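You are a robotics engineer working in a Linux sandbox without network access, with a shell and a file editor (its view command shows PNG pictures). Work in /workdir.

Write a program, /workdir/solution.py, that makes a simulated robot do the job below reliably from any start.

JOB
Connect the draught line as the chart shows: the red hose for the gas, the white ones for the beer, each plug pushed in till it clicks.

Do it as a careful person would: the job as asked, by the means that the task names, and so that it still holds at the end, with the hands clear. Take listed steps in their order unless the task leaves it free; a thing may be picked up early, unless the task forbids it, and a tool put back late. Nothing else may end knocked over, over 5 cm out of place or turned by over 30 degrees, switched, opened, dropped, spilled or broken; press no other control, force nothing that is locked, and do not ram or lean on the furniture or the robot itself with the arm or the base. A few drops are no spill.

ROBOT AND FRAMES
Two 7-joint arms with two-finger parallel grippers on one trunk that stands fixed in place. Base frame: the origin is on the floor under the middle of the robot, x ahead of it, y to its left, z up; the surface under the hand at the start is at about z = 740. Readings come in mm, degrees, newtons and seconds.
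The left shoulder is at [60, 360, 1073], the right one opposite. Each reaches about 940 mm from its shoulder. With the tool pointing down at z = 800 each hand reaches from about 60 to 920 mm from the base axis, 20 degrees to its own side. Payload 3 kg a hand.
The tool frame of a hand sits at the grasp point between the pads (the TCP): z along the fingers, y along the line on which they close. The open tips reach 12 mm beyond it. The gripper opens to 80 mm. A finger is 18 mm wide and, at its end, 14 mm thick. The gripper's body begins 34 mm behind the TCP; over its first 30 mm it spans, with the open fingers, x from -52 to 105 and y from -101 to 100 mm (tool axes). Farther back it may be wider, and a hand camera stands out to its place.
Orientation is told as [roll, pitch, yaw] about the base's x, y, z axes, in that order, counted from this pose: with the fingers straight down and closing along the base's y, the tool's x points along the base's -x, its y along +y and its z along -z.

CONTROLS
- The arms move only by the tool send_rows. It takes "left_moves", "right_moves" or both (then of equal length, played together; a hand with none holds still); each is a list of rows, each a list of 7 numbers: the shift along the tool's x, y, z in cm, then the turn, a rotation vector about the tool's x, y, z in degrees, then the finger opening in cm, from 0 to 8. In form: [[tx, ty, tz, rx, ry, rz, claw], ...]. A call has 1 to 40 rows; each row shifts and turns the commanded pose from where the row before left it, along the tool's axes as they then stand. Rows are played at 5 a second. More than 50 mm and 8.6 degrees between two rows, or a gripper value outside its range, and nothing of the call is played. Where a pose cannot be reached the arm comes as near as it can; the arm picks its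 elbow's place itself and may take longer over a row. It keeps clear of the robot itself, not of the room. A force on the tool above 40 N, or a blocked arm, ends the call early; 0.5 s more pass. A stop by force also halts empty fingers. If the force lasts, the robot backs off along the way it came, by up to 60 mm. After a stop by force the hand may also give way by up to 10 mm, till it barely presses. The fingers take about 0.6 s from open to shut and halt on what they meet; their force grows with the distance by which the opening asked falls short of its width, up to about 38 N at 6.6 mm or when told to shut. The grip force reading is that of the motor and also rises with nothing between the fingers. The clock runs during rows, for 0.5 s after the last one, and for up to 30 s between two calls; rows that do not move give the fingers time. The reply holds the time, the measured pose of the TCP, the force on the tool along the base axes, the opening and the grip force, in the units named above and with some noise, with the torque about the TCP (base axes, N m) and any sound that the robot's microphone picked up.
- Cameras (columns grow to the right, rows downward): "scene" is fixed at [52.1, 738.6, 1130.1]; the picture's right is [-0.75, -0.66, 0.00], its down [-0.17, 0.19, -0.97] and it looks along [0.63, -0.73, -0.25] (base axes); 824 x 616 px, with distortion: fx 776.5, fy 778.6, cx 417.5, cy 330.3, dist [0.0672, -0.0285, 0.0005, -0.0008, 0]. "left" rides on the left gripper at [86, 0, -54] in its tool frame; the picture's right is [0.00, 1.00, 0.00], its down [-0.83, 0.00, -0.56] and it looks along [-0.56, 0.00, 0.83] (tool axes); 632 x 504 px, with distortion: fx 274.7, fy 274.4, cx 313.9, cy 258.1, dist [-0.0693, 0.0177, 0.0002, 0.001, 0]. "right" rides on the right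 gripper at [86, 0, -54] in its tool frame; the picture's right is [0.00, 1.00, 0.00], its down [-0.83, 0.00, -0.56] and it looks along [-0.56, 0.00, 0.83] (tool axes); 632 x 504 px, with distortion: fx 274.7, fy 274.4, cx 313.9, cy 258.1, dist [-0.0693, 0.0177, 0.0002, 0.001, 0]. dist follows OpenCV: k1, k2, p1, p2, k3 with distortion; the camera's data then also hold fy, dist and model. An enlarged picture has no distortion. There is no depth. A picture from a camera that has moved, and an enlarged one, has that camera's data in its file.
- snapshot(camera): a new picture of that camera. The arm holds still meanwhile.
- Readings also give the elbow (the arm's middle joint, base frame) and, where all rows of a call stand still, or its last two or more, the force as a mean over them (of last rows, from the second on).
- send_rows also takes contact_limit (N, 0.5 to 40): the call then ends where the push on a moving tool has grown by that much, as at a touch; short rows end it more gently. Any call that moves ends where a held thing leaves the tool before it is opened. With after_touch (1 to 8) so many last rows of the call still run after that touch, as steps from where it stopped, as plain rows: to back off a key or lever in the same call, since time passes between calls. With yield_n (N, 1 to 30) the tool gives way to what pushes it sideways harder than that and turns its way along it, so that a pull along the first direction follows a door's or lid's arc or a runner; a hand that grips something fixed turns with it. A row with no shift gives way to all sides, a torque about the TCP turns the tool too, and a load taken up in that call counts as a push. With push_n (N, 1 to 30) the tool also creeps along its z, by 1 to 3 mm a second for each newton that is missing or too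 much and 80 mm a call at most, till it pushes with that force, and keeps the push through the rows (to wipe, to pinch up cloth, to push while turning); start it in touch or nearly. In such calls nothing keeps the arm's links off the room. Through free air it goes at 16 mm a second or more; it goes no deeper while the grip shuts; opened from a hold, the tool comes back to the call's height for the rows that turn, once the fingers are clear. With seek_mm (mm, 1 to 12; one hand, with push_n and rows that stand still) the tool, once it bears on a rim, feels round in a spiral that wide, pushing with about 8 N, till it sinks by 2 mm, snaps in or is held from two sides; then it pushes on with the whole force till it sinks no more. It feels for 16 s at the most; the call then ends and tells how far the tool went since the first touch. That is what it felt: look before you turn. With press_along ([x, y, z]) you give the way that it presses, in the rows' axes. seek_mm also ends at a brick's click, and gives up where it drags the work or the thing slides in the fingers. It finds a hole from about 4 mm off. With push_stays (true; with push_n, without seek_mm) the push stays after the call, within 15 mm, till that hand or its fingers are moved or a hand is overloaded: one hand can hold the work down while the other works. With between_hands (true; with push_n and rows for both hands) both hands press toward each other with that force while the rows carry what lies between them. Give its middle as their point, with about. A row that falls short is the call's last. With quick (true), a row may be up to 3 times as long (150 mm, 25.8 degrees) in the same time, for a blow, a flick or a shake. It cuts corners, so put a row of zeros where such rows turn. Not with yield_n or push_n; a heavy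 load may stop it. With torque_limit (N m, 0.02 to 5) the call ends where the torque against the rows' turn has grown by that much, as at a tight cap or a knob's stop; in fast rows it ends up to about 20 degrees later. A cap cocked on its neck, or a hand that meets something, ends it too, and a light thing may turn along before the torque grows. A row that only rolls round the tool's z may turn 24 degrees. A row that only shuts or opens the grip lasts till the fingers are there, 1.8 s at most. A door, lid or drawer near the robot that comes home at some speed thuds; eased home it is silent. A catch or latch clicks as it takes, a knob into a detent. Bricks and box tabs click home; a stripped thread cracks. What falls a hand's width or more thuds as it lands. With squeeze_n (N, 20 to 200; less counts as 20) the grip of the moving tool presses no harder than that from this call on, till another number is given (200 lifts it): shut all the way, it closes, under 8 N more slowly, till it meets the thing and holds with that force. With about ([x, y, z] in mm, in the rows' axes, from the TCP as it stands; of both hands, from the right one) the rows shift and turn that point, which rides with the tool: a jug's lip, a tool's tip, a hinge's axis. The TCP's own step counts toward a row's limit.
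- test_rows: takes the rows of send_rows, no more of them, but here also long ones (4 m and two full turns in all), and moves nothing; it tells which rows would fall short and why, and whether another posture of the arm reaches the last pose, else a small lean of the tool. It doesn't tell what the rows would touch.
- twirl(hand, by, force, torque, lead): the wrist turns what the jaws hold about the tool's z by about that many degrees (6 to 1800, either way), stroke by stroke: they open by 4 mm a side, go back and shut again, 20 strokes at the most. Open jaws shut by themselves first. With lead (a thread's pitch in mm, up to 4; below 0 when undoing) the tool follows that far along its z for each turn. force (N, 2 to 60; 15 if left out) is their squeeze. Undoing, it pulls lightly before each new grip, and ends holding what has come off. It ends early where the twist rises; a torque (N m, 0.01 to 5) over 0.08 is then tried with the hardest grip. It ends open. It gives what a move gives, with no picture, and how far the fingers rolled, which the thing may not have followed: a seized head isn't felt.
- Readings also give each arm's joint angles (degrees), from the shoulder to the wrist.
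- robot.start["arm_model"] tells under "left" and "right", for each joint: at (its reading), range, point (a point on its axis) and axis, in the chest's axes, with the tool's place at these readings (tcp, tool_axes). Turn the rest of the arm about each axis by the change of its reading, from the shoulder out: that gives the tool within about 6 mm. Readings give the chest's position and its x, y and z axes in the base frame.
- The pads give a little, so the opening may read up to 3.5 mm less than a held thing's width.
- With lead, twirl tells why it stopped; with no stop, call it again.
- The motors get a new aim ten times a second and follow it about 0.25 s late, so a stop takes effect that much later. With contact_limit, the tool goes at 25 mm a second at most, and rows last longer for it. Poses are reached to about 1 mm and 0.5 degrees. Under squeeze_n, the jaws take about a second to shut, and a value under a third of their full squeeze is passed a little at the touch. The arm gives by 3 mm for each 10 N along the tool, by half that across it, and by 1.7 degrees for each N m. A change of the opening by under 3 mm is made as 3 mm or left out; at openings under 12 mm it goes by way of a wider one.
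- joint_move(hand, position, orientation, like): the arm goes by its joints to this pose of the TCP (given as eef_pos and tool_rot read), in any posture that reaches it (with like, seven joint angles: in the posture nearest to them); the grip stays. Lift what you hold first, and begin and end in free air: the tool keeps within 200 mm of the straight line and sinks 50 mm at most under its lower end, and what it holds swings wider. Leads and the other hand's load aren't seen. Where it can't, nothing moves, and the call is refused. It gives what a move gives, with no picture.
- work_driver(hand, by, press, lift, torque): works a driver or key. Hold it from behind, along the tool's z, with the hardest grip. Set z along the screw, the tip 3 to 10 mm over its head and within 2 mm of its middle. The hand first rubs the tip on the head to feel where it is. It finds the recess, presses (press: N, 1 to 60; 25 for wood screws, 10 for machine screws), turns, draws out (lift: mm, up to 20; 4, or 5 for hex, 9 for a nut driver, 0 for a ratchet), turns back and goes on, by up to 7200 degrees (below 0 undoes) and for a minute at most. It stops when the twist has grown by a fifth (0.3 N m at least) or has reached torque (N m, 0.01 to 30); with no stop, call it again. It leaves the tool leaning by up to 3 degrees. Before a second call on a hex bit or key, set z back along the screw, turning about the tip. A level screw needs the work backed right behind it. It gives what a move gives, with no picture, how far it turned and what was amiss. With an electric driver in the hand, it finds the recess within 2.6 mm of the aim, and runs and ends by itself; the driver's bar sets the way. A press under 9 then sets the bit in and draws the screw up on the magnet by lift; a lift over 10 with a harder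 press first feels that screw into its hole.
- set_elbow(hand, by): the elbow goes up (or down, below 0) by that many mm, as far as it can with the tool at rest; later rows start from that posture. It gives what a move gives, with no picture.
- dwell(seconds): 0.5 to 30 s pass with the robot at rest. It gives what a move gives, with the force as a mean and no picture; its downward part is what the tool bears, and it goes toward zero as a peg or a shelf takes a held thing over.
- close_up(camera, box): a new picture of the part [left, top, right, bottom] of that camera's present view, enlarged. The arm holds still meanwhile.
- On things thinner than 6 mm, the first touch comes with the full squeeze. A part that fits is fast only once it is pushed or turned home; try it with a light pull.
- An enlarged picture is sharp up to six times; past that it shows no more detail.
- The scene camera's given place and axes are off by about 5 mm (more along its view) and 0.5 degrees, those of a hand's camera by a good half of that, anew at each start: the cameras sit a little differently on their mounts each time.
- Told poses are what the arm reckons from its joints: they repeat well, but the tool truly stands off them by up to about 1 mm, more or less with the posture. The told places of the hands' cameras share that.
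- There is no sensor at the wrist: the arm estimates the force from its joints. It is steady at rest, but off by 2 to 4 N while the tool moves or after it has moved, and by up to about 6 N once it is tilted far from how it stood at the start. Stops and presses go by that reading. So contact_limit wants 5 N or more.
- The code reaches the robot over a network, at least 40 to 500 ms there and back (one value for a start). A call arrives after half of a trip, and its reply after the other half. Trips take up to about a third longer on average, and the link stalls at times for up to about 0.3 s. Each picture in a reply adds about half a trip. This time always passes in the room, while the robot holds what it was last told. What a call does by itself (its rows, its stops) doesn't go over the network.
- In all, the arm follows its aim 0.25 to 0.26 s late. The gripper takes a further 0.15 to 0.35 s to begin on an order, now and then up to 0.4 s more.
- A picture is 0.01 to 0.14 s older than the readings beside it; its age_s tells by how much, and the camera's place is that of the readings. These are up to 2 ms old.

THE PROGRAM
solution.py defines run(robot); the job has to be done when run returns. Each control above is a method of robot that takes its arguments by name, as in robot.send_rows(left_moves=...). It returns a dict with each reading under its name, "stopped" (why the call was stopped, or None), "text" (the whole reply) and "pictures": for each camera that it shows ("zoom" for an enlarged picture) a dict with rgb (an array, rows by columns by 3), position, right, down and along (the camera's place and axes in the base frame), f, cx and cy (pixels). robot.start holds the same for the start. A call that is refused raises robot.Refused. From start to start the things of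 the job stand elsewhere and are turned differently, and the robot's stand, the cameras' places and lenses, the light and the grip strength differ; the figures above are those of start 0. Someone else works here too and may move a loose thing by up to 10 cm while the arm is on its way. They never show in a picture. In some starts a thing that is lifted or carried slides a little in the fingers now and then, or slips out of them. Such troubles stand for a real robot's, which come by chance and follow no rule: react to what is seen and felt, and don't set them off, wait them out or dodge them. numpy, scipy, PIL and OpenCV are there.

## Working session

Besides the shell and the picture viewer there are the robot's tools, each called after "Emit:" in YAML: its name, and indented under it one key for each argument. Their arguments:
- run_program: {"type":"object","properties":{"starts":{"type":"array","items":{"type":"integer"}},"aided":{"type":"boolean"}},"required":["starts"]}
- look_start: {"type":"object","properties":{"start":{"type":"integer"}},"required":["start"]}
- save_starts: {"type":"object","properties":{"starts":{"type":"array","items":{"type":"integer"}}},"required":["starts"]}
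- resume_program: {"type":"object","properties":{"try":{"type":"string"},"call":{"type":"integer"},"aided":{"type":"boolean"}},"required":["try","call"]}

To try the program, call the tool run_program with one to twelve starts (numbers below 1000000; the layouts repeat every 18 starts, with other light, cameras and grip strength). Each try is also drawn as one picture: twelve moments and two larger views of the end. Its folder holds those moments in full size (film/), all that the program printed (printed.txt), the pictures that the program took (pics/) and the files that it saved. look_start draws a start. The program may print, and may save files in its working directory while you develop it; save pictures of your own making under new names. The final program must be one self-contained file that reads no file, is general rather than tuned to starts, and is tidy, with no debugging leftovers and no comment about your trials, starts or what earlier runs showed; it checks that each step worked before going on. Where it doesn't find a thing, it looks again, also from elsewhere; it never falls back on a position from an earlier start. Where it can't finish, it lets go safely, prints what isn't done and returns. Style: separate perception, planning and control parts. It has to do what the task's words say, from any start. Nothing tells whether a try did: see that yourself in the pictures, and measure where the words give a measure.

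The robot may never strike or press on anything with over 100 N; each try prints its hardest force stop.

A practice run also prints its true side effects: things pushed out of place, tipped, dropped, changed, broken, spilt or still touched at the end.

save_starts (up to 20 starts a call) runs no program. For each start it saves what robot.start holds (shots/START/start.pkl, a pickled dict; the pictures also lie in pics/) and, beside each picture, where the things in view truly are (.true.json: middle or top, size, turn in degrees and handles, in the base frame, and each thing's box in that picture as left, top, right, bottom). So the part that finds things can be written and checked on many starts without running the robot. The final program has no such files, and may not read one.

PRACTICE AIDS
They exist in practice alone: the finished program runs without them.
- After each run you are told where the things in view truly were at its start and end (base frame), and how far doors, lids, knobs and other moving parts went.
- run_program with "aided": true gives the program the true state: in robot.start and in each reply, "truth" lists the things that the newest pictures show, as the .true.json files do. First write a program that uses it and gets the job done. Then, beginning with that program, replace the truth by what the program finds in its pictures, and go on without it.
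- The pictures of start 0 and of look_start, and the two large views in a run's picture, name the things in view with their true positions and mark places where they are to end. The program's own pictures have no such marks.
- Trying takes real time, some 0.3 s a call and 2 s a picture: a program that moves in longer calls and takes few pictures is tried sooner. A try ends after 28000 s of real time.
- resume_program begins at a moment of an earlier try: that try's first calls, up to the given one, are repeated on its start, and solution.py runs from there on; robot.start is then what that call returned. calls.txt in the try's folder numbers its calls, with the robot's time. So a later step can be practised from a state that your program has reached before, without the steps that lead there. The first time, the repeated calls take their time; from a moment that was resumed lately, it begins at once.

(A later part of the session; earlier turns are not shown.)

```bash
cd /workdir && sed -n 1,420p parts/30_planning.py
```

```text
# ---------------------------------------------------------------------------------------------
# Planning
# ---------------------------------------------------------------------------------------------

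# --- The arm and the hand ---

class Arm:
    """Kinematics of one arm, from the model that the robot tells."""
    FLANGE, WRIST_OFFSET = 207.0, 88.0

    def __init__(self, start, side):
        model, chest = start["arm_model"][side], np.array(start["chest position"])
        self.sign = 1 if side == "right" else -1
        self.home, self.ranges = np.array(model["at"], float), np.array(model["range"], float)
        self.points, self.tcp = np.array(model["point"]) + chest, np.array(model["tcp"]) + chest
        self.joint_axes = np.array(model["axis"]) / np.linalg.norm(model["axis"], axis=1, keepdims=True)
        self.tool_axes = np.array(model["tool_axes"], float).T

    def swing(self, places):
        return self.sign * yaw_of(places - self.points[0])

    def within_range(self, yaws):
        """The same yaws, wound the way that the wrist can turn."""
        return wrap(yaws - 75 * self.sign) + 75 * self.sign

    def safe_tilt(self, places, yaws):
        """The most that the hand may tilt without lining up with the forearm, which flips the wrist."""
        way = places - self.points[0]
        lean = (np.hypot(way[..., 0], way[..., 1]) - 300) / 9.5
        return lean - 10 + 0.35 * np.abs(wrap(yaws - yaw_of(way)))

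    def strain(self, places, axes, yaws):
        """A quick guess at how hard poses are to reach: 0 is easy, 1 and more is out of range."""
        flange = places - self.FLANGE * axes[..., 2]
        way = np.einsum("...i,...ij->...j", self.points[0] - flange, axes)
        span = np.hypot(np.hypot(way[..., 0], way[..., 1]) - self.WRIST_OFFSET, way[..., 2])
        twist = np.abs(self.swing(places) - self.sign * yaws - self.ranges[6].mean()) - np.ptp(self.ranges[6]) / 2
        return np.maximum.reduce([0 * span, (span - 640) / 65, (300 - span) / 85, (twist + 55) / 45])

    def forward(self, posture):
        turns = Rotation.from_rotvec(self.joint_axes * (posture - self.home)[:, None], degrees=True).as_matrix()
        turn, shift = np.eye(3), np.zeros(3)
        for joint, point in zip(turns, self.points):
            turn, shift = turn @ joint, shift + turn @ (point - joint @ point)
        return turn @ self.tcp + shift, turn @ self.tool_axes

    def posture(self, place, axes, yaw):
        """Joint angles for a pose, with the elbow as upright as may be, and by how much they miss it."""
        def residuals(posture):
            tcp, tool_axes = self.forward(posture)
            return np.r_[place - tcp, 200 * (axes - tool_axes).ravel(), 0.03 * posture[2], 0.01 * posture[4]]

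        low, high = self.ranges[:, 0] + 4, self.ranges[:, 1] - 4
        swing = self.swing(place)
        guess = np.clip([swing, 20, 0, 110, 0, 50, swing - self.sign * yaw], low + 1, high - 1)
        fit = optimize.least_squares(residuals, guess, bounds=(low, high), ftol=1e-3, max_nfev=30)
        return fit.x, np.linalg.norm(fit.fun[:-2])


def box(middle, half, lean=0.0):
    return np.array(middle, float), np.array(half, float), Rotation.from_euler("y", lean, degrees=True).as_matrix()


CAMERA_BOX = box((92.5, 0, -69), (12.5, 13, 15), -34)
HAND_BOXES = (box((0, 0, -40), (13, 101, 6)),              # underside of the body
              box((0, 0, -73), (22, 101, 28)),             # body
              box((-37, 0, -66), (15, 15, 22)),            # bracket on its front
              box((0, 0, -165), (46, 46, 55)),             # wrist
              CAMERA_BOX)
HAND_CORNERS = np.concatenate([middle + (np.array(list(itertools.product((-1, 1), repeat=3))) * half) @ lean.T
                               for middle, half, lean in HAND_BOXES])
FINGER_TIP, FINGER_HALF_WIDTH, FINGER_THICKNESS = 12.5, 9.0, 14.0
CLUTTER_TOP = BENCH_Z + 175


def finger_box(opening):
    """The space that the open fingers take or close on."""
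    return box((0, 0, FINGER_TIP - 27), (FINGER_HALF_WIDTH, opening / 2 + FINGER_THICKNESS, 27))


def gap_to_balls(boxes, places, axes, balls):
    """Least gap between boxes in the tool frame and balls (x, y, z, radius), for each pose."""
    local = np.float32(balls[..., :3] - places[..., None, :]) @ np.float32(axes)
    gaps = []
    for middle, half, lean in boxes:
        beyond = np.abs((local - np.float32(middle)) @ np.float32(lean)) - np.float32(half)
        gaps.append(np.linalg.norm(np.maximum(beyond, 0), axis=-1) + np.minimum(beyond.max(axis=-1), 0))
    return (np.min(gaps, axis=0) - balls[..., 3]).min(axis=-1, initial=100.0)


def plug_balls(end):
    along = np.array([-28.0, -19.0, -9.0, 0.0, 9.0, 18.0, 25.0])
    return np.c_[end.centre + np.outer(along, heading(end.yaw)), [3.0, 5.0, 9.0, 9.0, 9.0, 4.0, 4.0]]


def hose_balls(hose):
    points = along_curve(hose.points, np.arange(0, arc_lengths(hose.points)[-1], 8.0))
    return np.concatenate([np.c_[points, np.full(len(points), HOSE_RADIUS)]]
                          + [plug_balls(end) for end in hose.ends if end and not end.port])


def plan_view(*balls):
    """A function that tells how far points are from the nearest ball as seen from above, up to 60 mm."""
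    tree = cKDTree(np.concatenate([np.zeros((0, 4)), *balls])[:, :2])
    return lambda points: np.minimum(tree.query(points[..., :2], distance_upper_bound=60)[0], 60)


@dataclass
class Scene:
    """What the last look at the bench showed."""
    sockets: dict
    area: tuple
    hoses: list
    taken: tuple
    strays: np.ndarray

    @property
    def face_x(self):
        return min(place[0] for place in self.sockets.values())

    def inside(self, points):
        """How far points are from the open edges of the bench."""
        return np.minimum(points[..., 0] - self.area[0], points[..., 1] - self.area[1])

    def firm_gap(self, places, axes, face=True):
        """Least gap between the hand and what does not give: appliances, seated plugs, things at the side."""
        corners = places[..., None, :] + HAND_CORNERS @ np.swapaxes(axes, -1, -2)
        taper = 0.3 * np.maximum(corners[..., 2] - (BENCH_Z + 100), 0)
        gap = np.maximum(self.area[2] + taper - corners[..., 1], corners[..., 2] - CLUTTER_TOP)
        if face:
            gap = np.minimum(gap, self.face_x - corners[..., 0])
        seated = np.reshape([plug_balls(seated_end(p, self.sockets[p]))[:5] for p in self.taken], (-1, 4))
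        return np.minimum(gap.min(axis=-1), gap_to_balls(HAND_BOXES + (finger_box(PLUG_OPENING),), places, axes, seated))


# --- A hose that slides on the bench ---

LINKS = np.r_[PLUG_TIP + PLUG_TAIL, np.full(20, HOSE_LENGTH / 20), PLUG_TIP + PLUG_TAIL]
STATIONS = np.r_[0.0, np.cumsum(LINKS)]
PLUG_LINKS = (0, len(LINKS) - 1)
FRICTION = np.r_[160.0, 170.0, LINKS[2:-1], 170.0, 160.0]    # on each node, that of 1 mm of hose being 1
STIFFNESS = 230.0 ** 3                                       # against bending, in the same units
BALL_STATIONS = np.linspace(4, STATIONS[-1] - 4, 55)
BALL_SHARES = np.array([np.interp(BALL_STATIONS, STATIONS, row) for row in np.eye(len(STATIONS))]).T
BALL_RADII = np.where(np.abs(np.minimum(BALL_STATIONS, BALL_STATIONS[::-1]) - PLUG_TIP) < PLUG_HALF, 9.0, 4.0)


def chain_of(hose):
    """The hose from above as a chain of LINKS from tip to tip; a stretch out of sight goes on straight."""
    points = hose.points[:, :2]
    first, last = hose.ends
    if last is None:
        onward = heading(yaw_of(points[-1] - points[-min(4, len(points))]))[:2]
        points = np.r_[points, [points[-1] + onward * max(HOSE_LENGTH - arc_lengths(points)[-1], 1.0)]]
    else:
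        onward = heading(last.yaw)[:2]
    nodes = along_curve(points, np.linspace(0, arc_lengths(points)[-1], len(LINKS) - 1))
    return np.r_[[nodes[0] + LINKS[0] * heading(first.yaw)[:2]], nodes, [nodes[-1] + LINKS[-1] * onward]]


def link_yaws(chains):
    return np.degrees(np.unwrap(np.radians(yaw_of(np.diff(chains, axis=-2)))))


def chain_balls(chains, link=None):
    """Balls along chains that lie on the bench, leaving out those near `link`."""
    kept = np.full(len(BALL_STATIONS), True)
    if link is not None:
        kept = (BALL_STATIONS < STATIONS[link] - 45) | (BALL_STATIONS > STATIONS[link + 1] + 45)
    places = BALL_SHARES[kept] @ chains
    return np.concatenate([places, np.broadcast_to(np.c_[BENCH_Z + BALL_RADII, BALL_RADII][kept], places.shape)], axis=-1)


def from_tip(chains, link):
    """The chains in the order that ends with the plug at `link`."""
    return chains if link else chains[..., ::-1, :]


def plug_poses(chains, link, back=0.0):
    """x, y and yaw of a point so far behind the middle of the plug at `link`."""
    tail, tip = np.moveaxis(from_tip(chains, link)[..., -2:, :], -2, 0)
    return np.concatenate([tip + (tail - tip) * (PLUG_TIP + back) / LINKS[0], yaw_of(tip - tail)[..., None]], axis=-1)


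def laid_down(tips, yaws, turns):
    """Chains as a hanging hose comes to lie, from the held plug's tip on: two legs and a bend of `turns`."""
    middles = (STATIONS[1:] + STATIONS[:-1]) / 2
    bow, bend = ramp(middles, 50, 110), ramp(middles, STATIONS[-1] / 2 - 50, STATIONS[-1] / 2 + 50)
    angles = yaws[:, None] + 180 + np.outer(turns, bend) + np.outer(7 * np.sign(turns), bend - bow)
    links = LINKS[:, None] * heading(angles)[..., :2]
    return np.cumsum(np.concatenate([tips[:, None], links], axis=1), axis=1)


def self_gap(chains):
    """How near the two halves of each chain come to each other."""
    places, third = BALL_SHARES @ chains, len(BALL_STATIONS) * 2 // 5
    return np.linalg.norm(places[..., :third, None, :] - places[..., None, -third:, :], axis=-1).min(axis=(-2, -1))


def slide(chain, friction, pinned, targets, walls, stiffness):
    """Slow motion of a springy chain with dry friction, for a batch of moves.

    At rest the chain makes a half turn. `pinned` (step, move, node) tells which nodes follow
    `targets`; no node passes its greatest x and y in `walls`. Returns the nodes after each step.
    """
    count = len(LINKS)
    angles = np.radians(link_yaws(chain))
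    state = np.tile(np.r_[chain[0], angles], (pinned.shape[1], 1))
    turn = angles[-1] - angles[0]
    rest = np.r_[0.0, 0.0, angles + np.linspace(0, np.copysign(np.pi, turn) - turn, count)]
    bends = np.c_[np.zeros((count - 1, 2)), np.diff(np.eye(count), axis=0)]
    springs = np.r_[2.0, np.ones(count - 3), 2.0] / LINKS[1]
    bending = np.reshape(stiffness, (-1, 1, 1)) * (bends.T * springs @ bends)
    moved_first = np.r_[0, 0, 1:count + 1]
    shared_first = np.maximum.outer(moved_first, moved_first)
    diagonal = np.arange(2, count + 2)

    def unfold():
        links = LINKS[:, None] * np.stack([np.cos(state[:, 2:]), np.sin(state[:, 2:])], axis=-1)
        return np.cumsum(np.concatenate([state[:, None, :2], links], axis=1), axis=1), links

    def beyond(values):
        return np.cumsum(values[:, ::-1], axis=1)[:, ::-1]

    nodes, links = unfold()
    slip, history = np.ones(pinned.shape[1:]), []
    for drag, pins, target, wall in zip(friction, pinned, targets, walls):
        before = nodes
        goal = np.where(pins[..., None], target, before)
        for _ in range(4):
            hold = np.where(pins, 3e4, drag / np.maximum(slip, 0.1))[..., None]
            contact = 1000.0 * (nodes > wall)
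            force = beyond(hold * (goal - nodes) + contact * (wall - nodes))[:, moved_first]
            weight = beyond(hold + contact)
            lever = np.concatenate([np.broadcast_to(np.eye(2), (len(state), 2, 2)), links[..., ::-1] * [-1, 1]], axis=1)
            system = bending + sum(lever[:, :, None, c] * lever[:, None, :, c] * weight[:, shared_first, c] for c in (0, 1))
            system[:, diagonal, diagonal] += 200.0 + np.clip((force[:, 2:] * links).sum(axis=2), 0, 1e6)
            push = (lever * force).sum(axis=2) - (bending @ (state - rest)[..., None])[..., 0]
            step = np.linalg.solve(system, push[..., None])[..., 0]
            state = state + step * 0.5 / np.maximum(np.abs(step[:, 2:]).max(axis=1, keepdims=True), 0.5)
            nodes, links = unfold()
            slip = np.linalg.norm(nodes - before, axis=2)
        history.append(nodes)
    return np.array(history)


# --- Moves ---

INSERT, HOIST, PULL, RAKE = "insert", "hoist", "pull", "rake"
LIFT = {INSERT: 60.0, HOIST: 330.0, PULL: 25.0, RAKE: 0.0}
PLUG_OPENING, HOSE_OPENING, RAKE_OPENINGS = 25.0, 20.0, (15.0, 45.0, 80.0)
RUN_UP = 42.0       # straight stretch before the stem reaches the socket
HOME = 16.0         # depth of the stem in the socket when it has clicked
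STEPS = 28


@dataclass
class Grip:
    """How a hand takes on a hose.

    It holds a plug in order to insert it in `port` or to hoist the whole hose to another place,
    holds one link of the chain in order to pull it along, or rakes the hose away from the
    appliances with open fingers.
    """
    kind: str
    side: str
    start: np.ndarray   # x, y and yaw of the TCP
    opening: float
    cost: float
    tilt: float = 0.0
    link: int = None
    back: float = 0.0   # how far the TCP is behind the middle of the plug
    port: str = None
    roll: float = 0.0

    @property
    def on_plug(self):
        return self.link in PLUG_LINKS


@dataclass
class Move:
    hose: Hose
    grip: Grip
    controls: np.ndarray    # of a cubic curve in x, y and yaw
    cost: float
    outcome: np.ndarray     # the chain that it should leave
    line: tuple = ()        # the two ports whose joining it serves


def floor_height(tilt):
    """Height of the TCP at which the finger tips all but touch the bench."""
    return BENCH_Z + 0.9 + FINGER_TIP * np.cos(np.radians(tilt)) + FINGER_HALF_WIDTH * np.sin(np.radians(tilt))


def floor_poses(starts, tilt):
    places = starts * [1, 1, 0] + np.multiply.outer(floor_height(tilt), Z)
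    return places, hand_axes(starts[..., 2], tilt)


def plug_hold(port):
    """Tilt of the hand and the TCP's distance behind the plug's middle; the tall cooler needs more room."""
    return (30.0, 13.0) if port.startswith("COOLER") else (25.0, 6.0)


def path_poses(controls, tilt, roll, lift, steps=STEPS):
    """Places, axes and yaws of the TCP along curves: it rises at once and rolls on the way."""
    t = np.linspace(0, 1, steps + 1)[1:]
    track = np.stack([(1 - t) ** 3, 3 * t * (1 - t) ** 2, 3 * t * t * (1 - t), t ** 3], axis=1) @ controls
    tilt, roll = np.asarray(tilt)[..., None], np.asarray(roll)[..., None]
    height = np.broadcast_to(floor_height(tilt) + lift, track.shape[:-1])
    return (np.concatenate([track[..., :2], height[..., None]], axis=-1),
            hand_axes(track[..., 2], tilt, roll * ramp(t, 0.25, 0.7)), track[..., 2])


def socket_pose(socket, port, roll, depth):
    """Pose of the TCP with the stem of the plug that it holds `depth` deep in the socket."""
    tilt, back = plug_hold(port)
    above = floor_height(tilt) - BENCH_Z - PLUG_RADIUS
    up = Rotation.from_euler("x", roll, degrees=True).apply(Z)
    return socket + above * up + (depth - PLUG_TIP - back) * X, hand_axes(0.0, tilt, roll)


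def roll_for(scene, port):
    """The least roll with which the hand has room at a socket, or None."""
    return next((roll for roll in (0.0, 15.0, -15.0, 28.0, -28.0)
                 if scene.firm_gap(*socket_pose(scene.sockets[port], port, roll, HOME), face=False) > 3), None)


def routes(scene, move, arm):
    """The poses of a move from the grip on, with the hand more or less upright on the way."""
    grip = move.grip
    lift = LIFT[grip.kind]
    place, axes = floor_poses(grip.start, grip.tilt)
    places, all_axes, yaws = path_poses(move.controls, grip.tilt, grip.roll, lift, steps=14)
    places, all_axes, yaws = np.r_[[place + lift * Z], places], np.r_[[axes], all_axes], np.r_[grip.start[2], yaws]
    last = {HOIST: (45 - lift) * Z, RAKE: 6 * X}.get(grip.kind, 0.0)
    easing = np.clip(grip.tilt - arm.safe_tilt(places, yaws), 0, grip.tilt)
    for dips in (easing, 0.0, grip.tilt / 2, grip.tilt) if grip.kind in (INSERT, HOIST) else (0.0,):
        dips = np.outer(dips + np.zeros(len(places)), Y)
        eased = places + 0.6 * dips[:, 1:2] * Z, all_axes @ Rotation.from_rotvec(dips, degrees=True).as_matrix()
        if not dips.any() or scene.firm_gap(*eased).min() > 3:
            yield [(places[0], axes), *zip(*eased), (places[-1], all_axes[-1]), (places[-1] + last, all_axes[-1])]


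# --- Choosing the next move ---

# Costs are counted roughly in extra moves.
BLOCKED = 3.0       # what is done only as a last resort
BARRED = 30.0       # what is never done


def shortfall(gap, wanted, least, price=BLOCKED, slope=0.05):
    """A small cost for less room than is wanted, a large one for less than is needed."""
    return 0.5 * ramp(gap, wanted, least) + (gap < least) * (price + slope * (least - gap))


def edge_cost(inside):
    """Cost of a plug that lies so far from the edge of the bench."""
    return 1.5 * ramp(inside, 50, 10) ** 2 + BLOCKED * ramp(inside, 12, -5) + np.maximum(-inside, 0) / 40


def strain_cost(strain):
    return 0.8 * np.minimum(strain, 1) ** 2 + (strain > 1) * (BLOCKED + 0.5 * strain)


def fencing(scene, line, chains):
    """Cost of the hoses `chains` being fenced in once the two ports of `line` are joined.

    It is the higher the nearer they lie to the appliances, where they are hard to get out.
    """
    first, second = (scene.sockets[port][:2] for port in line)
    half = np.array([0.0, abs(first[1] - second[1]) / 2 + 20])
    half[0] = 40 + np.sqrt(max((HOSE_LENGTH / 2) ** 2 - half[1] ** 2, 1.0))
    within = ramp(np.linalg.norm((chains - (first + second) / 2) / half, axis=-1), 1.1, 0.8)
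    within *= 1 + 2 * ramp(scene.face_x - chains[..., 0], 170, 70)
    return 6.0 * within.mean(axis=-1) + 3.0 * (within[..., 1] + within[..., -2])


class Planner:
    """Searches for the best next move with one hose, whose loose plugs are meant for the ports of `line`."""

    def __init__(self, scene, hose, line, arms, failed, random):
        self.scene, self.hose, self.line = scene, hose, line
        self.arms, self.failed, self.random = arms, failed, random
        self.chain = chain_of(hose)
        self.loose = [link for link, end in zip(PLUG_LINKS, hose.ends) if not (end and end.port)]
        self.seated = [link for link in PLUG_LINKS if link not in self.loose]
        self.plug_nodes = np.isin(np.arange(len(STATIONS)), [link + k for link in self.loose for k in (0, 1)])
        self.ports = [port for port in line if port not in scene.taken and self.leaves_room(port)]
        balls = {other: hose_balls(other) for other in scene.hoses if other is not hose}
        self.others = np.concatenate([np.c_[scene.strays, np.full(len(scene.strays), HOSE_RADIUS)], *balls.values()])
        self.fixed = np.concatenate([np.zeros((0, 4))] + [balls[other] for other in balls if len(other.ports) == 2])
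        self.movable = {other: plan_view(balls[other]) for other in balls if len(other.ports) < 2}
        hanging = self.others[:, 2] > BENCH_Z + 20
        self.to_lying, self.to_hanging = plan_view(self.others[~hanging]), plan_view(self.others[hanging])
        self.to_fixed, self.to_upper = plan_view(self.fixed), plan_view(*(balls[other] for other in hose.beneath))

    def leaves_room(self, port):
        """Whether the hand has room at a socket, and still has at the others once it is taken."""
        after = replace(self.scene, taken=self.scene.taken + (port,))
        return roll_for(self.scene, port) is not None and all(
            roll_for(after, p) is not None or roll_for(self.scene, p) is None for p in COLOUR_OF if p not in after.taken)

    def covered(self, chains):
        """Whether (0 to 1) what lies on the hose now would still lie on it."""
        return ramp(self.to_upper(BALL_SHARES @ chains).min(axis=-1), 20, 8)

    # Where to take hold

    def room_cost(self, starts, tilt, opening, own, spare=0.0):
        """Cost of setting the open hand down at (x, y, yaw); `own` are balls of the hose itself.

        For a place that is only foreseen, `spare` asks for more room, and nothing is barred yet.
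        """
        places, axes = floor_poses(starts, tilt)
        fingers = (finger_box(opening),)
        price, slope = (BLOCKED, 0.05) if spare else (BARRED, 0.8)
```

```bash
cd /workdir && sed -n 420,820p parts/30_planning.py
```

```text
        price, slope = (BLOCKED, 0.05) if spare else (BARRED, 0.8)
        return (shortfall(self.scene.firm_gap(places, axes), 10 + spare, 3, price)
                + shortfall(gap_to_balls(fingers, places, axes, self.fixed), 8, 1, price)
                + shortfall(gap_to_balls(fingers, places, axes, self.others), 5 + spare, 0, slope=slope)
                + shortfall(gap_to_balls(fingers, places, axes, own), 4 + spare / 2, 0, slope=slope)
                + 0.6 * ramp(gap_to_balls((CAMERA_BOX,), places, axes, self.others), 3, -5)
                + shortfall(self.scene.inside(places), 10, -5))

    def pinned_cost(self, link):
        """Cost of lifting the hose at a link where its other half lies across it."""
        end = self.hose.ends[link > len(LINKS) / 2]
        return (4.5 if self.seated and link in PLUG_LINKS else 2.0) * bool(end and end.pinned and self_gap(self.chain) < 10)

    def reach_cost(self, side, starts, tilt):
        arm = self.arms[side]
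        across = ramp(arm.sign * starts[..., 1], 120, 320)
        return strain_cost(arm.strain(*floor_poses(starts, tilt), starts[..., 2])) + across

    def plug_options(self, chains, link, port, second, spare=0.0):
        """(side, start poses, costs) of taking the plug at `link` of each chain to `port`.

        The hose is to run from socket to socket without a loop: for the first plug it has to bend
        toward the other socket, and the `second` has to turn the way that makes it do so.
        """
        tilt, back = plug_hold(port)
        yaws = link_yaws(from_tip(chains, link))
        bend = yaws[:, -1] - yaws[:, 0]
        wanted_bend = np.copysign(180.0, self.scene.sockets[MATE_OF[port]][1] - self.scene.sockets[port][1])
        poses = plug_poses(chains, link, back)
        axis = poses[:, None] + np.arange(-25, 36, 12)[:, None] * heading(poses[:, 2:])
        cost = (self.room_cost(poses, tilt, PLUG_OPENING, chain_balls(chains, link), spare)
                + ramp(self.to_lying(axis).min(axis=1), 12 + spare / 2, 6)
                + 2 * BLOCKED * (bend * wanted_bend < 0) * (not second))
        at_socket = socket_pose(self.scene.sockets[port], port, 0.0, HOME)
        for side, arm in self.arms.items():
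            starts = np.c_[poses[:, :2], arm.within_range(poses[:, 2])]
            looped = second and np.abs(starts[:, 2] - (bend - wanted_bend)) > 180
            yield side, starts, (cost + BLOCKED * looped + self.reach_cost(side, starts, tilt)
                                 + strain_cost(arm.strain(*at_socket, 0.0)))

    def insert_grips(self):
        for link, port in itertools.product(self.loose, self.ports):
            if self.hose.ends[link > 0]:
                tilt, back = plug_hold(port)
                for side, starts, costs in self.plug_options(self.chain[None], link, port, bool(self.seated)):
                    yield Grip(INSERT, side, starts[0], PLUG_OPENING, costs[0] + self.pinned_cost(link), tilt, link,
                               back, port, roll_for(self.scene, port))

    def grips_at(self, kind, link, pose, opening, cost, tilt=0.0, back=0.0):
        cost += self.pinned_cost(link) + self.room_cost(pose[None], tilt, opening, chain_balls(self.chain, link))[0]
        for side, arm in self.arms.items():
            start = np.r_[pose[:2], arm.within_range(pose[2])]
            yield Grip(kind, side, start, opening, cost + self.reach_cost(side, start, tilt), tilt, link, back)

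    def plug_grips(self, kind, cost=0.0):
        for link in self.loose:
            for flip, tilt, back in ((0, 0.0, 0.0), (180, 0.0, 0.0), (0, 25.0, 6.0)) if self.hose.ends[link > 0] else ():
                pose = plug_poses(self.chain, link, back) + [0, 0, flip]
                yield from self.grips_at(kind, link, pose, PLUG_OPENING, cost + tilt / 200, tilt, back)

    def stretch_grips(self):
        """Grips on straight stretches that lie on the bench; the pads would flick a bend straight."""
        yaws = link_yaws(self.chain)
        for link, flip in itertools.product(range(1, len(LINKS) - 1), (0, 180)):
            bend = np.abs(np.diff(yaws[link - 1:link + 2])).sum()
            if bend < 38 and all(abs(STATIONS[link] - STATIONS[max(seat, 1)]) > DROOP for seat in self.seated):
                pose = np.r_[self.chain[link:link + 2].mean(axis=0), yaws[link] + flip]
                yield from self.grips_at(PULL, link, pose, HOSE_OPENING, 0.3 + 1.5 * ramp(bend, 22, 38))

    def rake_grips(self):
        """Places for the fingers just behind a stretch that is too near the appliances to grip."""
        near = self.chain[self.chain[:, 0] > self.scene.face_x - 135]
        starts = np.reshape([[x + gap, y, 0.0] for x, y in near for gap in (17, 22, 27)], (-1, 3))
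        for tilt, opening in itertools.product((0.0, 14.0, 28.0), RAKE_OPENINGS) if len(near) else ():
            room = 0.3 + tilt / 100 + self.room_cost(starts, tilt, opening, chain_balls(self.chain))
            for side in self.arms:
                for start, cost in zip(starts, room + self.reach_cost(side, starts, tilt)):
                    yield Grip(RAKE, side, start, opening, cost, tilt)

    # What the hose does

    def simulate(self, grips, places, yaws, springiness):
        """Play moves of one kind on the model: the path, then the push into the socket or the letting go.

        Returns the chain after each step, how fully its nodes lie on the bench then, and by how much
        the hose is too short for each move.
        """
        kind, ending = grips[0].kind, np.arange(1, 6)[:, None] / 5
        starts = np.array([grip.start for grip in grips])
        places = np.concatenate([places, places[:, -1:] + ending * X * (RUN_UP + HOME) * (kind == INSERT)], axis=1)
        places, yaws = np.swapaxes(places, 0, 1)[:, :, None], np.pad(yaws, ((0, 0), (0, len(ending))), "edge").T[..., None]
        pinned = np.zeros((len(places), len(grips), len(STATIONS)), bool)
        targets = np.tile(self.chain, pinned.shape[:2] + (1, 1))
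        walls = np.maximum([self.scene.face_x - 4, self.scene.area[2] - 3], targets)
        lying = np.ones(pinned.shape)
        offsets = self.chain - starts[:, None, :2]
        engaged = np.s_[:] if kind == INSERT else np.s_[:-len(ending)]
        if kind == RAKE:
            half = np.array([[grip.opening / 2 + FINGER_THICKNESS] for grip in grips])
            raked = (offsets[..., 0] < 0) & (np.abs(offsets[..., 1]) < half)
            walls[engaged, ..., 0] = np.where(raked, places[..., 0] - FINGER_HALF_WIDTH - 5, walls[..., 0])[engaged]
        else:
            links = np.array([[grip.link] for grip in grips])
            pinned[engaged] = np.abs(np.arange(len(STATIONS)) - links - 0.5) < 1
            ahead = (offsets * heading(starts[:, 2:])[..., :2]).sum(axis=2)
            targets = np.where(pinned[..., None], (places + ahead[..., None] * heading(yaws))[..., :2], targets)
            from_hand = np.maximum(STATIONS[links] - STATIONS, STATIONS - STATIONS[links + 1])
            lying[engaged] = ramp(from_hand / LIFT[kind] ** 0.3, 40, 60)
        for link in self.seated:
            pinned[..., link:link + 2] = True
            lying *= ramp(np.abs(STATIONS - STATIONS[max(link, 1)]), 150, 300)
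        history = slide(self.chain, (lying + 0.01) * FRICTION, pinned, targets, walls, STIFFNESS * springiness)
        return history, lying, (np.linalg.norm(history - targets, axis=3) * pinned)[4:].max(axis=(0, 2))

    def peril(self, chains):
        """Cost of the hose's lying near an edge or near the things at the side."""
        left, inside = self.scene.area[2], self.scene.inside(chains)
        return (edge_cost(inside[..., self.plug_nodes].min(axis=-1)) + np.maximum(-inside, 0).sum(axis=-1) / 150
                + 0.7 * ramp(chains[..., self.plug_nodes, 1].max(axis=-1), left - 40, left - 5)
                + 0.3 * ramp(chains[..., 1].max(axis=-1), left - 20, left - 3))

    def shove_cost(self, history, lying):
        """Cost of running into other hoses; a loose one is shoved along, maybe toward an edge."""
        steps, firmness = np.diff(history, axis=0), np.where(self.plug_nodes, 1.0, 0.6)
        touching = (self.to_lying(history[1:]) < 12) & (lying > 0.3)
        hooking = (self.to_fixed(history[1:]) < 14) * lying * self.plug_nodes
        per_mm = touching * np.where(self.plug_nodes, 0.006, 0.0003) + 0.025 * hooking
        cost = (np.linalg.norm(steps, axis=3) * per_mm).sum(axis=(0, 2))
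        for other, distance in self.movable.items():
            gaps = distance(history)
            meets = (gaps[1:] < np.minimum(gaps[:-1], 12)) & (lying > 0.3) & (self.plug_nodes | (gaps[0].min() > 8))
            ways = np.take_along_axis(steps, meets.argmax(axis=0)[None, ..., None], axis=0)[0]
            ways /= np.linalg.norm(ways, axis=2, keepdims=True) + 1e-6
            pushes = (steps * ways).sum(axis=3) * np.logical_or.accumulate(meets) * lying * firmness
            shoves = ways * pushes.cumsum(axis=0).max(axis=0)[..., None]
            shove = shoves[np.arange(len(shoves)), np.linalg.norm(shoves, axis=2).argmax(axis=1)]
            ends = np.array([end.centre[:2] for end in other.ends if end])
            before, after = (edge_cost(self.scene.inside(ends + by).min(axis=-1) - 20) for by in (0, shove[:, None]))
            cost += np.linalg.norm(shove, axis=1) / 120 + np.maximum(after - before, 0)
        return cost

    def dragged(self, grips, places, yaws, springiness):
        """The chains that moves along the bench leave, and the cost of what the hose does on the way."""
        history, lying, too_short = self.simulate(grips, places, yaws, springiness)
        history = np.r_[np.broadcast_to(self.chain, history[:1].shape), history]
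        peril, bends = self.peril(history), np.abs(np.diff(link_yaws(history[::4])))
        cost = (peril.max(axis=0) - peril[0] + self.shove_cost(history, lying) + 2 * BLOCKED * ramp(too_short, 2, 6)
                + BLOCKED * ramp(bends.max(axis=(0, 2)), 55, 100) ** 2
                + 2.0 * self.covered(self.chain) * ramp(self.to_upper(places).min(axis=1), 25, 8))
        if grips[0].kind == PULL:       # a hose that is wound round the fingers would be lifted with them
            at_hand = np.abs(np.arange(len(LINKS) - 1) + 0.5 - [[grip.link] for grip in grips]) < 2
            cost += 1.5 * ramp((bends[STEPS // 4] * at_hand).sum(axis=1), 80, 140)
        return history[-1], cost

    def hoisted(self, grips, goals, springiness):
        """The chains that hoisting leaves, and the cost of their landing on something."""
        turn = np.diff(link_yaws(self.chain)).sum()
        turns = np.sign([-turn if grip.link else turn for grip in grips]) * (157 - 28 * np.log(springiness))
        yaws = goals[:, 2] + [plug_poses(self.chain, grip.link)[2] - grip.start[2] for grip in grips]
        tips = goals[:, :2] + np.array([[PLUG_TIP + grip.back] for grip in grips]) * heading(yaws)[:, :2]
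        chains = laid_down(tips, yaws, turns)
        balls = BALL_SHARES @ chains
        touch_down = (BALL_STATIONS < 60) | (BALL_STATIONS > STATIONS[-1] - 110)
        walls = np.minimum(self.scene.face_x - balls[..., 0], self.scene.area[2] - balls[..., 1]).min(axis=1)
        cost = (BLOCKED * ramp(self.to_lying(balls[:, touch_down]).min(axis=1), 26, 8) + shortfall(walls, 40, 15)
                + 2.0 * ramp(self.to_hanging(balls).min(axis=1), 25, 5) + BLOCKED * ramp(np.abs(yaws), 110, 140))
        return np.where([[[grip.link > 0]] for grip in grips], chains[:, ::-1], chains), cost

    def hand_cost(self, grips, places, axes, yaws):
        """Cost of the hand's own way: its length, its room and the strain on the arm."""
        kind = grips[0].kind
        cost = np.linalg.norm(np.diff(places, axis=1), axis=2).sum(axis=1) / 1500 + np.abs(np.diff(yaws)).sum(axis=1) / 800
        for side, arm in self.arms.items():
            rows = [k for k, grip in enumerate(grips) if grip.side == side]
            cost[rows] += 0.5 * strain_cost(arm.strain(places[rows], axes[rows], yaws[rows]).max(axis=1))
        places, axes, yaws = places[:, 1::2], axes[:, 1::2], yaws[:, 1::2]
        gaps = self.scene.firm_gap(places, axes)
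        cost += 0.5 * ramp(gaps, 20, 4).mean(axis=1) + BARRED * (gaps.min(axis=1) < 3)
        if kind == INSERT:
            tips = places[..., 0] + np.array([[PLUG_TIP + grip.back] for grip in grips]) * heading(yaws)[..., 0]
            return cost + 2.0 * ramp(tips[:, 3:].max(axis=1), self.scene.face_x - RUN_UP + 3, self.scene.face_x - 15)
        fingers = (finger_box(max(grip.opening for grip in grips)),)
        cost += shortfall(gap_to_balls(fingers, places, axes, self.fixed).min(axis=1), 8, -2, BARRED)
        if kind == RAKE:
            return cost + 0.6 * ramp(gap_to_balls((CAMERA_BOX,), places, axes, self.others).min(axis=1), 3, -5)
        ends, tilts = np.c_[places[:, -1, :2], yaws[:, -1]], np.array([grip.tilt for grip in grips])
        return cost + self.room_cost(ends, tilts, PLUG_OPENING, np.zeros((0, 4)))

    # How it can go on

    def plug_cost(self, chains, link, port, second):
        """Least cost of taking up a plug from where the model puts it, which is only roughly right."""
        return np.min([costs for _, _, costs in self.plug_options(chains, link, port, second, spare=20.0)], axis=0)

    def hoist_cost(self, chains):
        return BLOCKED * self.covered(chains) + np.min(
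            [self.room_cost(plug_poses(chains, link), 0.0, PLUG_OPENING, chain_balls(chains, link), spare=30.0)
             for link in self.loose], axis=0)

    def second_cost(self, grips, chains):
        """Cost of getting at the other plug once the first is in."""
        cost = np.zeros(len(grips))
        for link, port in {(grip.link, grip.port) for grip in grips}:
            rows = [k for k, grip in enumerate(grips) if (grip.link, grip.port) == (link, port)]
            best = self.plug_cost(chains[rows], PLUG_LINKS[link == 0], MATE_OF[port], True)
            to_face = self.scene.face_x - chains[rows, 0 if link else -1, 0]
            cost[rows] = np.minimum(best, 2.2 + 0.2 * best) + 2.0 * ramp(to_face, 60, 10)
        return cost

    def goal_cost(self, chains):
        """Cost of plugging in a hose that is left like that."""
        if self.seated:
            return self.plug_cost(chains, *self.loose, *self.ports, True)
        costs = []
        for link, port in itertools.product(self.loose, self.ports):
            poses, socket = plug_poses(chains, link), self.scene.sockets[port]
            toward_mate = np.sign(self.scene.sockets[MATE_OF[port]][1] - socket[1])
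            later = self.plug_cost(chains, PLUG_LINKS[link == 0], MATE_OF[port], True)
            off = poses - [socket[0] - 130, socket[1] + 50 * toward_mate, 0.0]
            costs.append(self.plug_cost(chains, link, port, False) + 0.3 * np.minimum(later, BLOCKED)
                         + np.linalg.norm(off / [150, 150, 100], axis=1))
        return np.min(costs, axis=0) + 0.3 * self.overlap(chains)

    def overlap(self, chains):
        """Cost of leaving the hose on a loose one."""
        near = [ramp(distance(BALL_SHARES @ chains), 22, 6) for distance in self.movable.values()]
        return sum(0.8 * n.max(axis=1) + 0.03 * n.sum(axis=1) for n in near)

    def outlook(self, grips, chains):
        """Cost of going on from where each move leaves the hose."""
        kind = grips[0].kind
        if kind == INSERT and self.seated:
            return 0.0
        cost = self.peril(chains) * (1.0 if kind == HOIST else 0.5) + 2 * BLOCKED * ramp(self_gap(chains), 24, 4)
        if kind == INSERT:
            return cost + self.second_cost(grips, chains) + self.covered(self.chain) * self.covered(chains)
        if kind == HOIST:
            return cost + self.goal_cost(chains)
        direct = self.goal_cost(chains) + self.covered(chains)
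        return cost + (direct if self.seated else np.minimum(direct, 1.5 + self.hoist_cost(chains)))

    # The search

    def judge(self, trials, springiness):
        """The cost of each (grip, controls) and the chain that it leaves."""
        grips, controls = [grip for grip, _ in trials], np.array([controls for _, controls in trials])
        kind = grips[0].kind
        places, axes, yaws = path_poses(controls, [g.tilt for g in grips], [g.roll for g in grips], LIFT[kind])
        if kind == HOIST:
            chains, cost = self.hoisted(grips, controls[:, 3], springiness)
        else:
            chains, cost = self.dragged(grips, places, yaws, springiness)
        idle = 2.0 * ramp(np.linalg.norm(chains - self.chain, axis=2).max(axis=1), 40, 10)
        return (cost + idle + [grip.cost for grip in grips] + self.hand_cost(grips, places, axes, yaws)
                + self.outlook(grips, chains)), chains

    def varied(self, grip, controls, amount):
        spread = np.array([30, 0, 0] if grip.kind == RAKE else [60, 70, 35])
        if grip.kind == INSERT:
            return controls + amount * self.random.normal(0, np.outer([0, 1, 1, 0], spread))
        bulge = np.outer([0, 0.3, 0.3, 0], spread) * (grip.kind != RAKE)
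        return controls + amount * (np.outer(np.linspace(0, 1, 4), self.random.normal(0, spread)) + self.random.normal(0, bulge))

    def first_guess(self, grip):
        if grip.kind == HOIST:
            front, right, left = self.scene.area
            goal = self.random.uniform([front + 30, right + 50, -110], [self.scene.face_x - 70, left - 70, 110])
            controls = np.linspace(grip.start, goal + Z * (grip.start[2] - plug_poses(self.chain, grip.link)[2]), 4)
            controls[1:3, 0] = self.scene.face_x - 170
            return controls
        if grip.kind == INSERT:
            goal = np.r_[socket_pose(self.scene.sockets[grip.port], grip.port, grip.roll, -RUN_UP)[0][:2], 0.0]
            controls = np.linspace(grip.start, goal, 4) - np.outer([0, 30, 30, 0], X)
        else:
            controls = np.linspace(grip.start, grip.start - (60 if grip.kind == RAKE else 20) * X, 4)
        return self.varied(grip, controls, self.random.uniform(0.3, 1.3))

    def reachable(self, grip, controls):
        poses = [(*floor_poses(grip.start, grip.tilt), grip.start[2]),
                 *zip(*path_poses(controls, grip.tilt, grip.roll, LIFT[grip.kind], steps=2))]
        if grip.kind == INSERT:
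            poses.append((*socket_pose(self.scene.sockets[grip.port], grip.port, grip.roll, HOME + 6), 0.0))
        else:
            poses.append((*floor_poses(controls[3], grip.tilt), controls[3, 2]))
        return all(self.arms[grip.side].posture(*pose)[1] < 2 for pose in poses)

    def failure_cost(self, grip):
        """Cost of trying again where grips have failed, the more so in the very same way."""
        here = [old for old in self.failed if np.linalg.norm(old.start[:2] - grip.start[:2]) < 10]
        alike = [old for old in here if old.side == grip.side and abs(old.start[2] - grip.start[2]) < 15]
        return 0.4 * len(here) ** 2 + 0.5 * len(alike) ** 2

    def search(self, grips, draws, amounts):
        """Moves with the grips, best first: random curves, then variations of the best by `amounts`."""
        grips = [replace(grip, cost=grip.cost + self.failure_cost(grip)) for grip in grips if grip.cost < 2 * BLOCKED]
        if not grips:
            return []
        chance = np.exp(-2.0 * np.array([grip.cost for grip in grips]))
        drawn = [grips[k] for k in self.random.choice(len(grips), draws, p=chance / chance.sum())]
        trials = [(grip, self.first_guess(grip)) for grip in drawn]
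        for amount in (*amounts, None):
            best = [trials[k] for k in np.argsort(self.judge(trials, 1.0)[0])[:draws // 12]]
            trials = best + [(grip, self.varied(grip, controls, amount)) for grip, controls in best for _ in range(6) if amount]
        costs, chains = self.judge(best * 3, np.repeat([1.0, 0.6, 1.6], len(best)))
        costs = costs.reshape(3, -1).mean(axis=0)
        return [Move(self.hose, *best[k], costs[k], chains[k]) for k in np.argsort(costs) if costs[k] < BARRED]

    def first_reachable(self, moves, count):
        return list(itertools.islice((move for move in moves if self.reachable(move.grip, move.controls)), count))

    def insertions(self):
        return self.first_reachable(self.search(self.insert_grips(), 48 if self.seated else 120, (0.4, 0.2)), 1)

    def shifts(self):
        """The best hoists, and unless those are easy, pulls and rakes."""
        moves = []
        if not self.seated:
            grips = self.plug_grips(HOIST, 1.5 * BLOCKED * bool(self.hose.beneath))
            moves = self.first_reachable(self.search(grips, 720, (0.4, 0.25, 0.15)), 3)
        if not moves or moves[0].grip.cost > 1.0:
            grips = itertools.chain(self.plug_grips(PULL), self.stretch_grips())
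            others = self.search(grips, 240, (0.45, 0.25)) + self.search(self.rake_grips(), 96, (0.5,))
            moves += self.first_reachable(sorted(others, key=lambda move: move.cost), 3)
        return moves

    def sequel_cost(self, move):
        """Cost of the best insertion after a shift, or of hoisting the hose first."""
        later = copy.copy(self)
        later.chain = move.outcome
        if move.grip.kind == HOIST:
            later.to_upper = plan_view()
        costs = [sequel.cost for sequel in later.search(later.insert_grips(), 36, (0.3,))] + [2 * BLOCKED + 1]
        if move.grip.kind != HOIST and not self.seated:
            costs.append(2.5 + self.hoist_cost(move.outcome[None])[0])
        return min(costs)


class Clearer(Planner):
    """Searches for the best move that takes a loose hose off the others and out of the way of `line`."""

    def goal_cost(self, chains):
        return 0.5 * fencing(self.scene, self.line, chains) + 2.0 * self.overlap(chains) + self.hoist_cost(chains)


def open_tasks(scene):
    """(hose, line, delay) for each way of going on.

    A begun hose comes first. The lines cross, and plugs lie freest if they are laid from the right.
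    """
    def middle(line):
        return np.mean([scene.sockets[port][1] for port in line])

    for colour in ("red", "white"):
        lines = sorted((tuple(line) for c, *line in CHART if c == colour), key=middle)
        fresh = [line for line in lines if not set(line) & set(scene.taken)]
        for hose in (hose for hose in scene.hoses if hose.colour == colour):
            if not hose.ports:
                yield from ((hose, line, 6.0 + 3.5 * k) for k, line in enumerate(fresh))
            elif len(hose.ports) == 1 and MATE_OF[hose.ports[0]] not in scene.taken:
                yield hose, next(line for line in lines if hose.ports[0] in line), 0.0


def choose_move(scene, arms, failed, spent, random):
    """The best next move: with a hose whose turn it is, or with one that is in the way of that.

    `spent` counts the moves toward each line since the last click: they make a risky insertion,
    or another line, more welcome.
    """
    def hindrances(hose, line):
        """The cost of going on with each other loose hose where it is."""
        return {other: fencing(scene, line, chain_of(other)) + 2 * BLOCKED * (other in hose.beneath)
                for other in scene.hoses if other is not hose and not other.ports}

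    def least_cost(task):
        hose, line, delay = task
        return delay + 0.6 * spent[line] + 1.0 + sum(min(cost, 4.0) for cost in hindrances(hose, line).values())

    def offers(hose, line):
        """(cost, move) of the ways to get on with a hose."""
        planner, hindering = Planner(scene, hose, line, arms, failed, random), hindrances(hose, line)
        if not planner.ports:
            return []
        shift_cost = 0.2 + 0.4 * spent[line]
        unsure = hose.ports and hose.colour == "white" and hose.certainty < 6 - spent[line]
        found = [] if unsure else [(move.cost, move) for move in planner.insertions()]
        if not found or found[0][0] > 1.2 + shift_cost:
            found += [(move.cost + shift_cost + planner.sequel_cost(move), move) for move in planner.shifts()]
        for other, cost in hindering.items():
            if cost > 4.0:
                found += [(move.cost + shift_cost + 3.5 - cost, move)
                          for move in Clearer(scene, other, line, arms, failed, random).shifts()]
        return [(cost + sum(hindering.values()), move) for cost, move in found]

    best = None
    for hose, line, delay in sorted(open_tasks(scene), key=least_cost):
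        if best and best.cost < least_cost((hose, line, delay)) + 0.5:
            break
        for cost, move in offers(hose, line):
            move = replace(move, cost=cost + delay + 0.6 * spent[line], line=line)
            best = move if best is None or move.cost < best.cost else best
    return best
```

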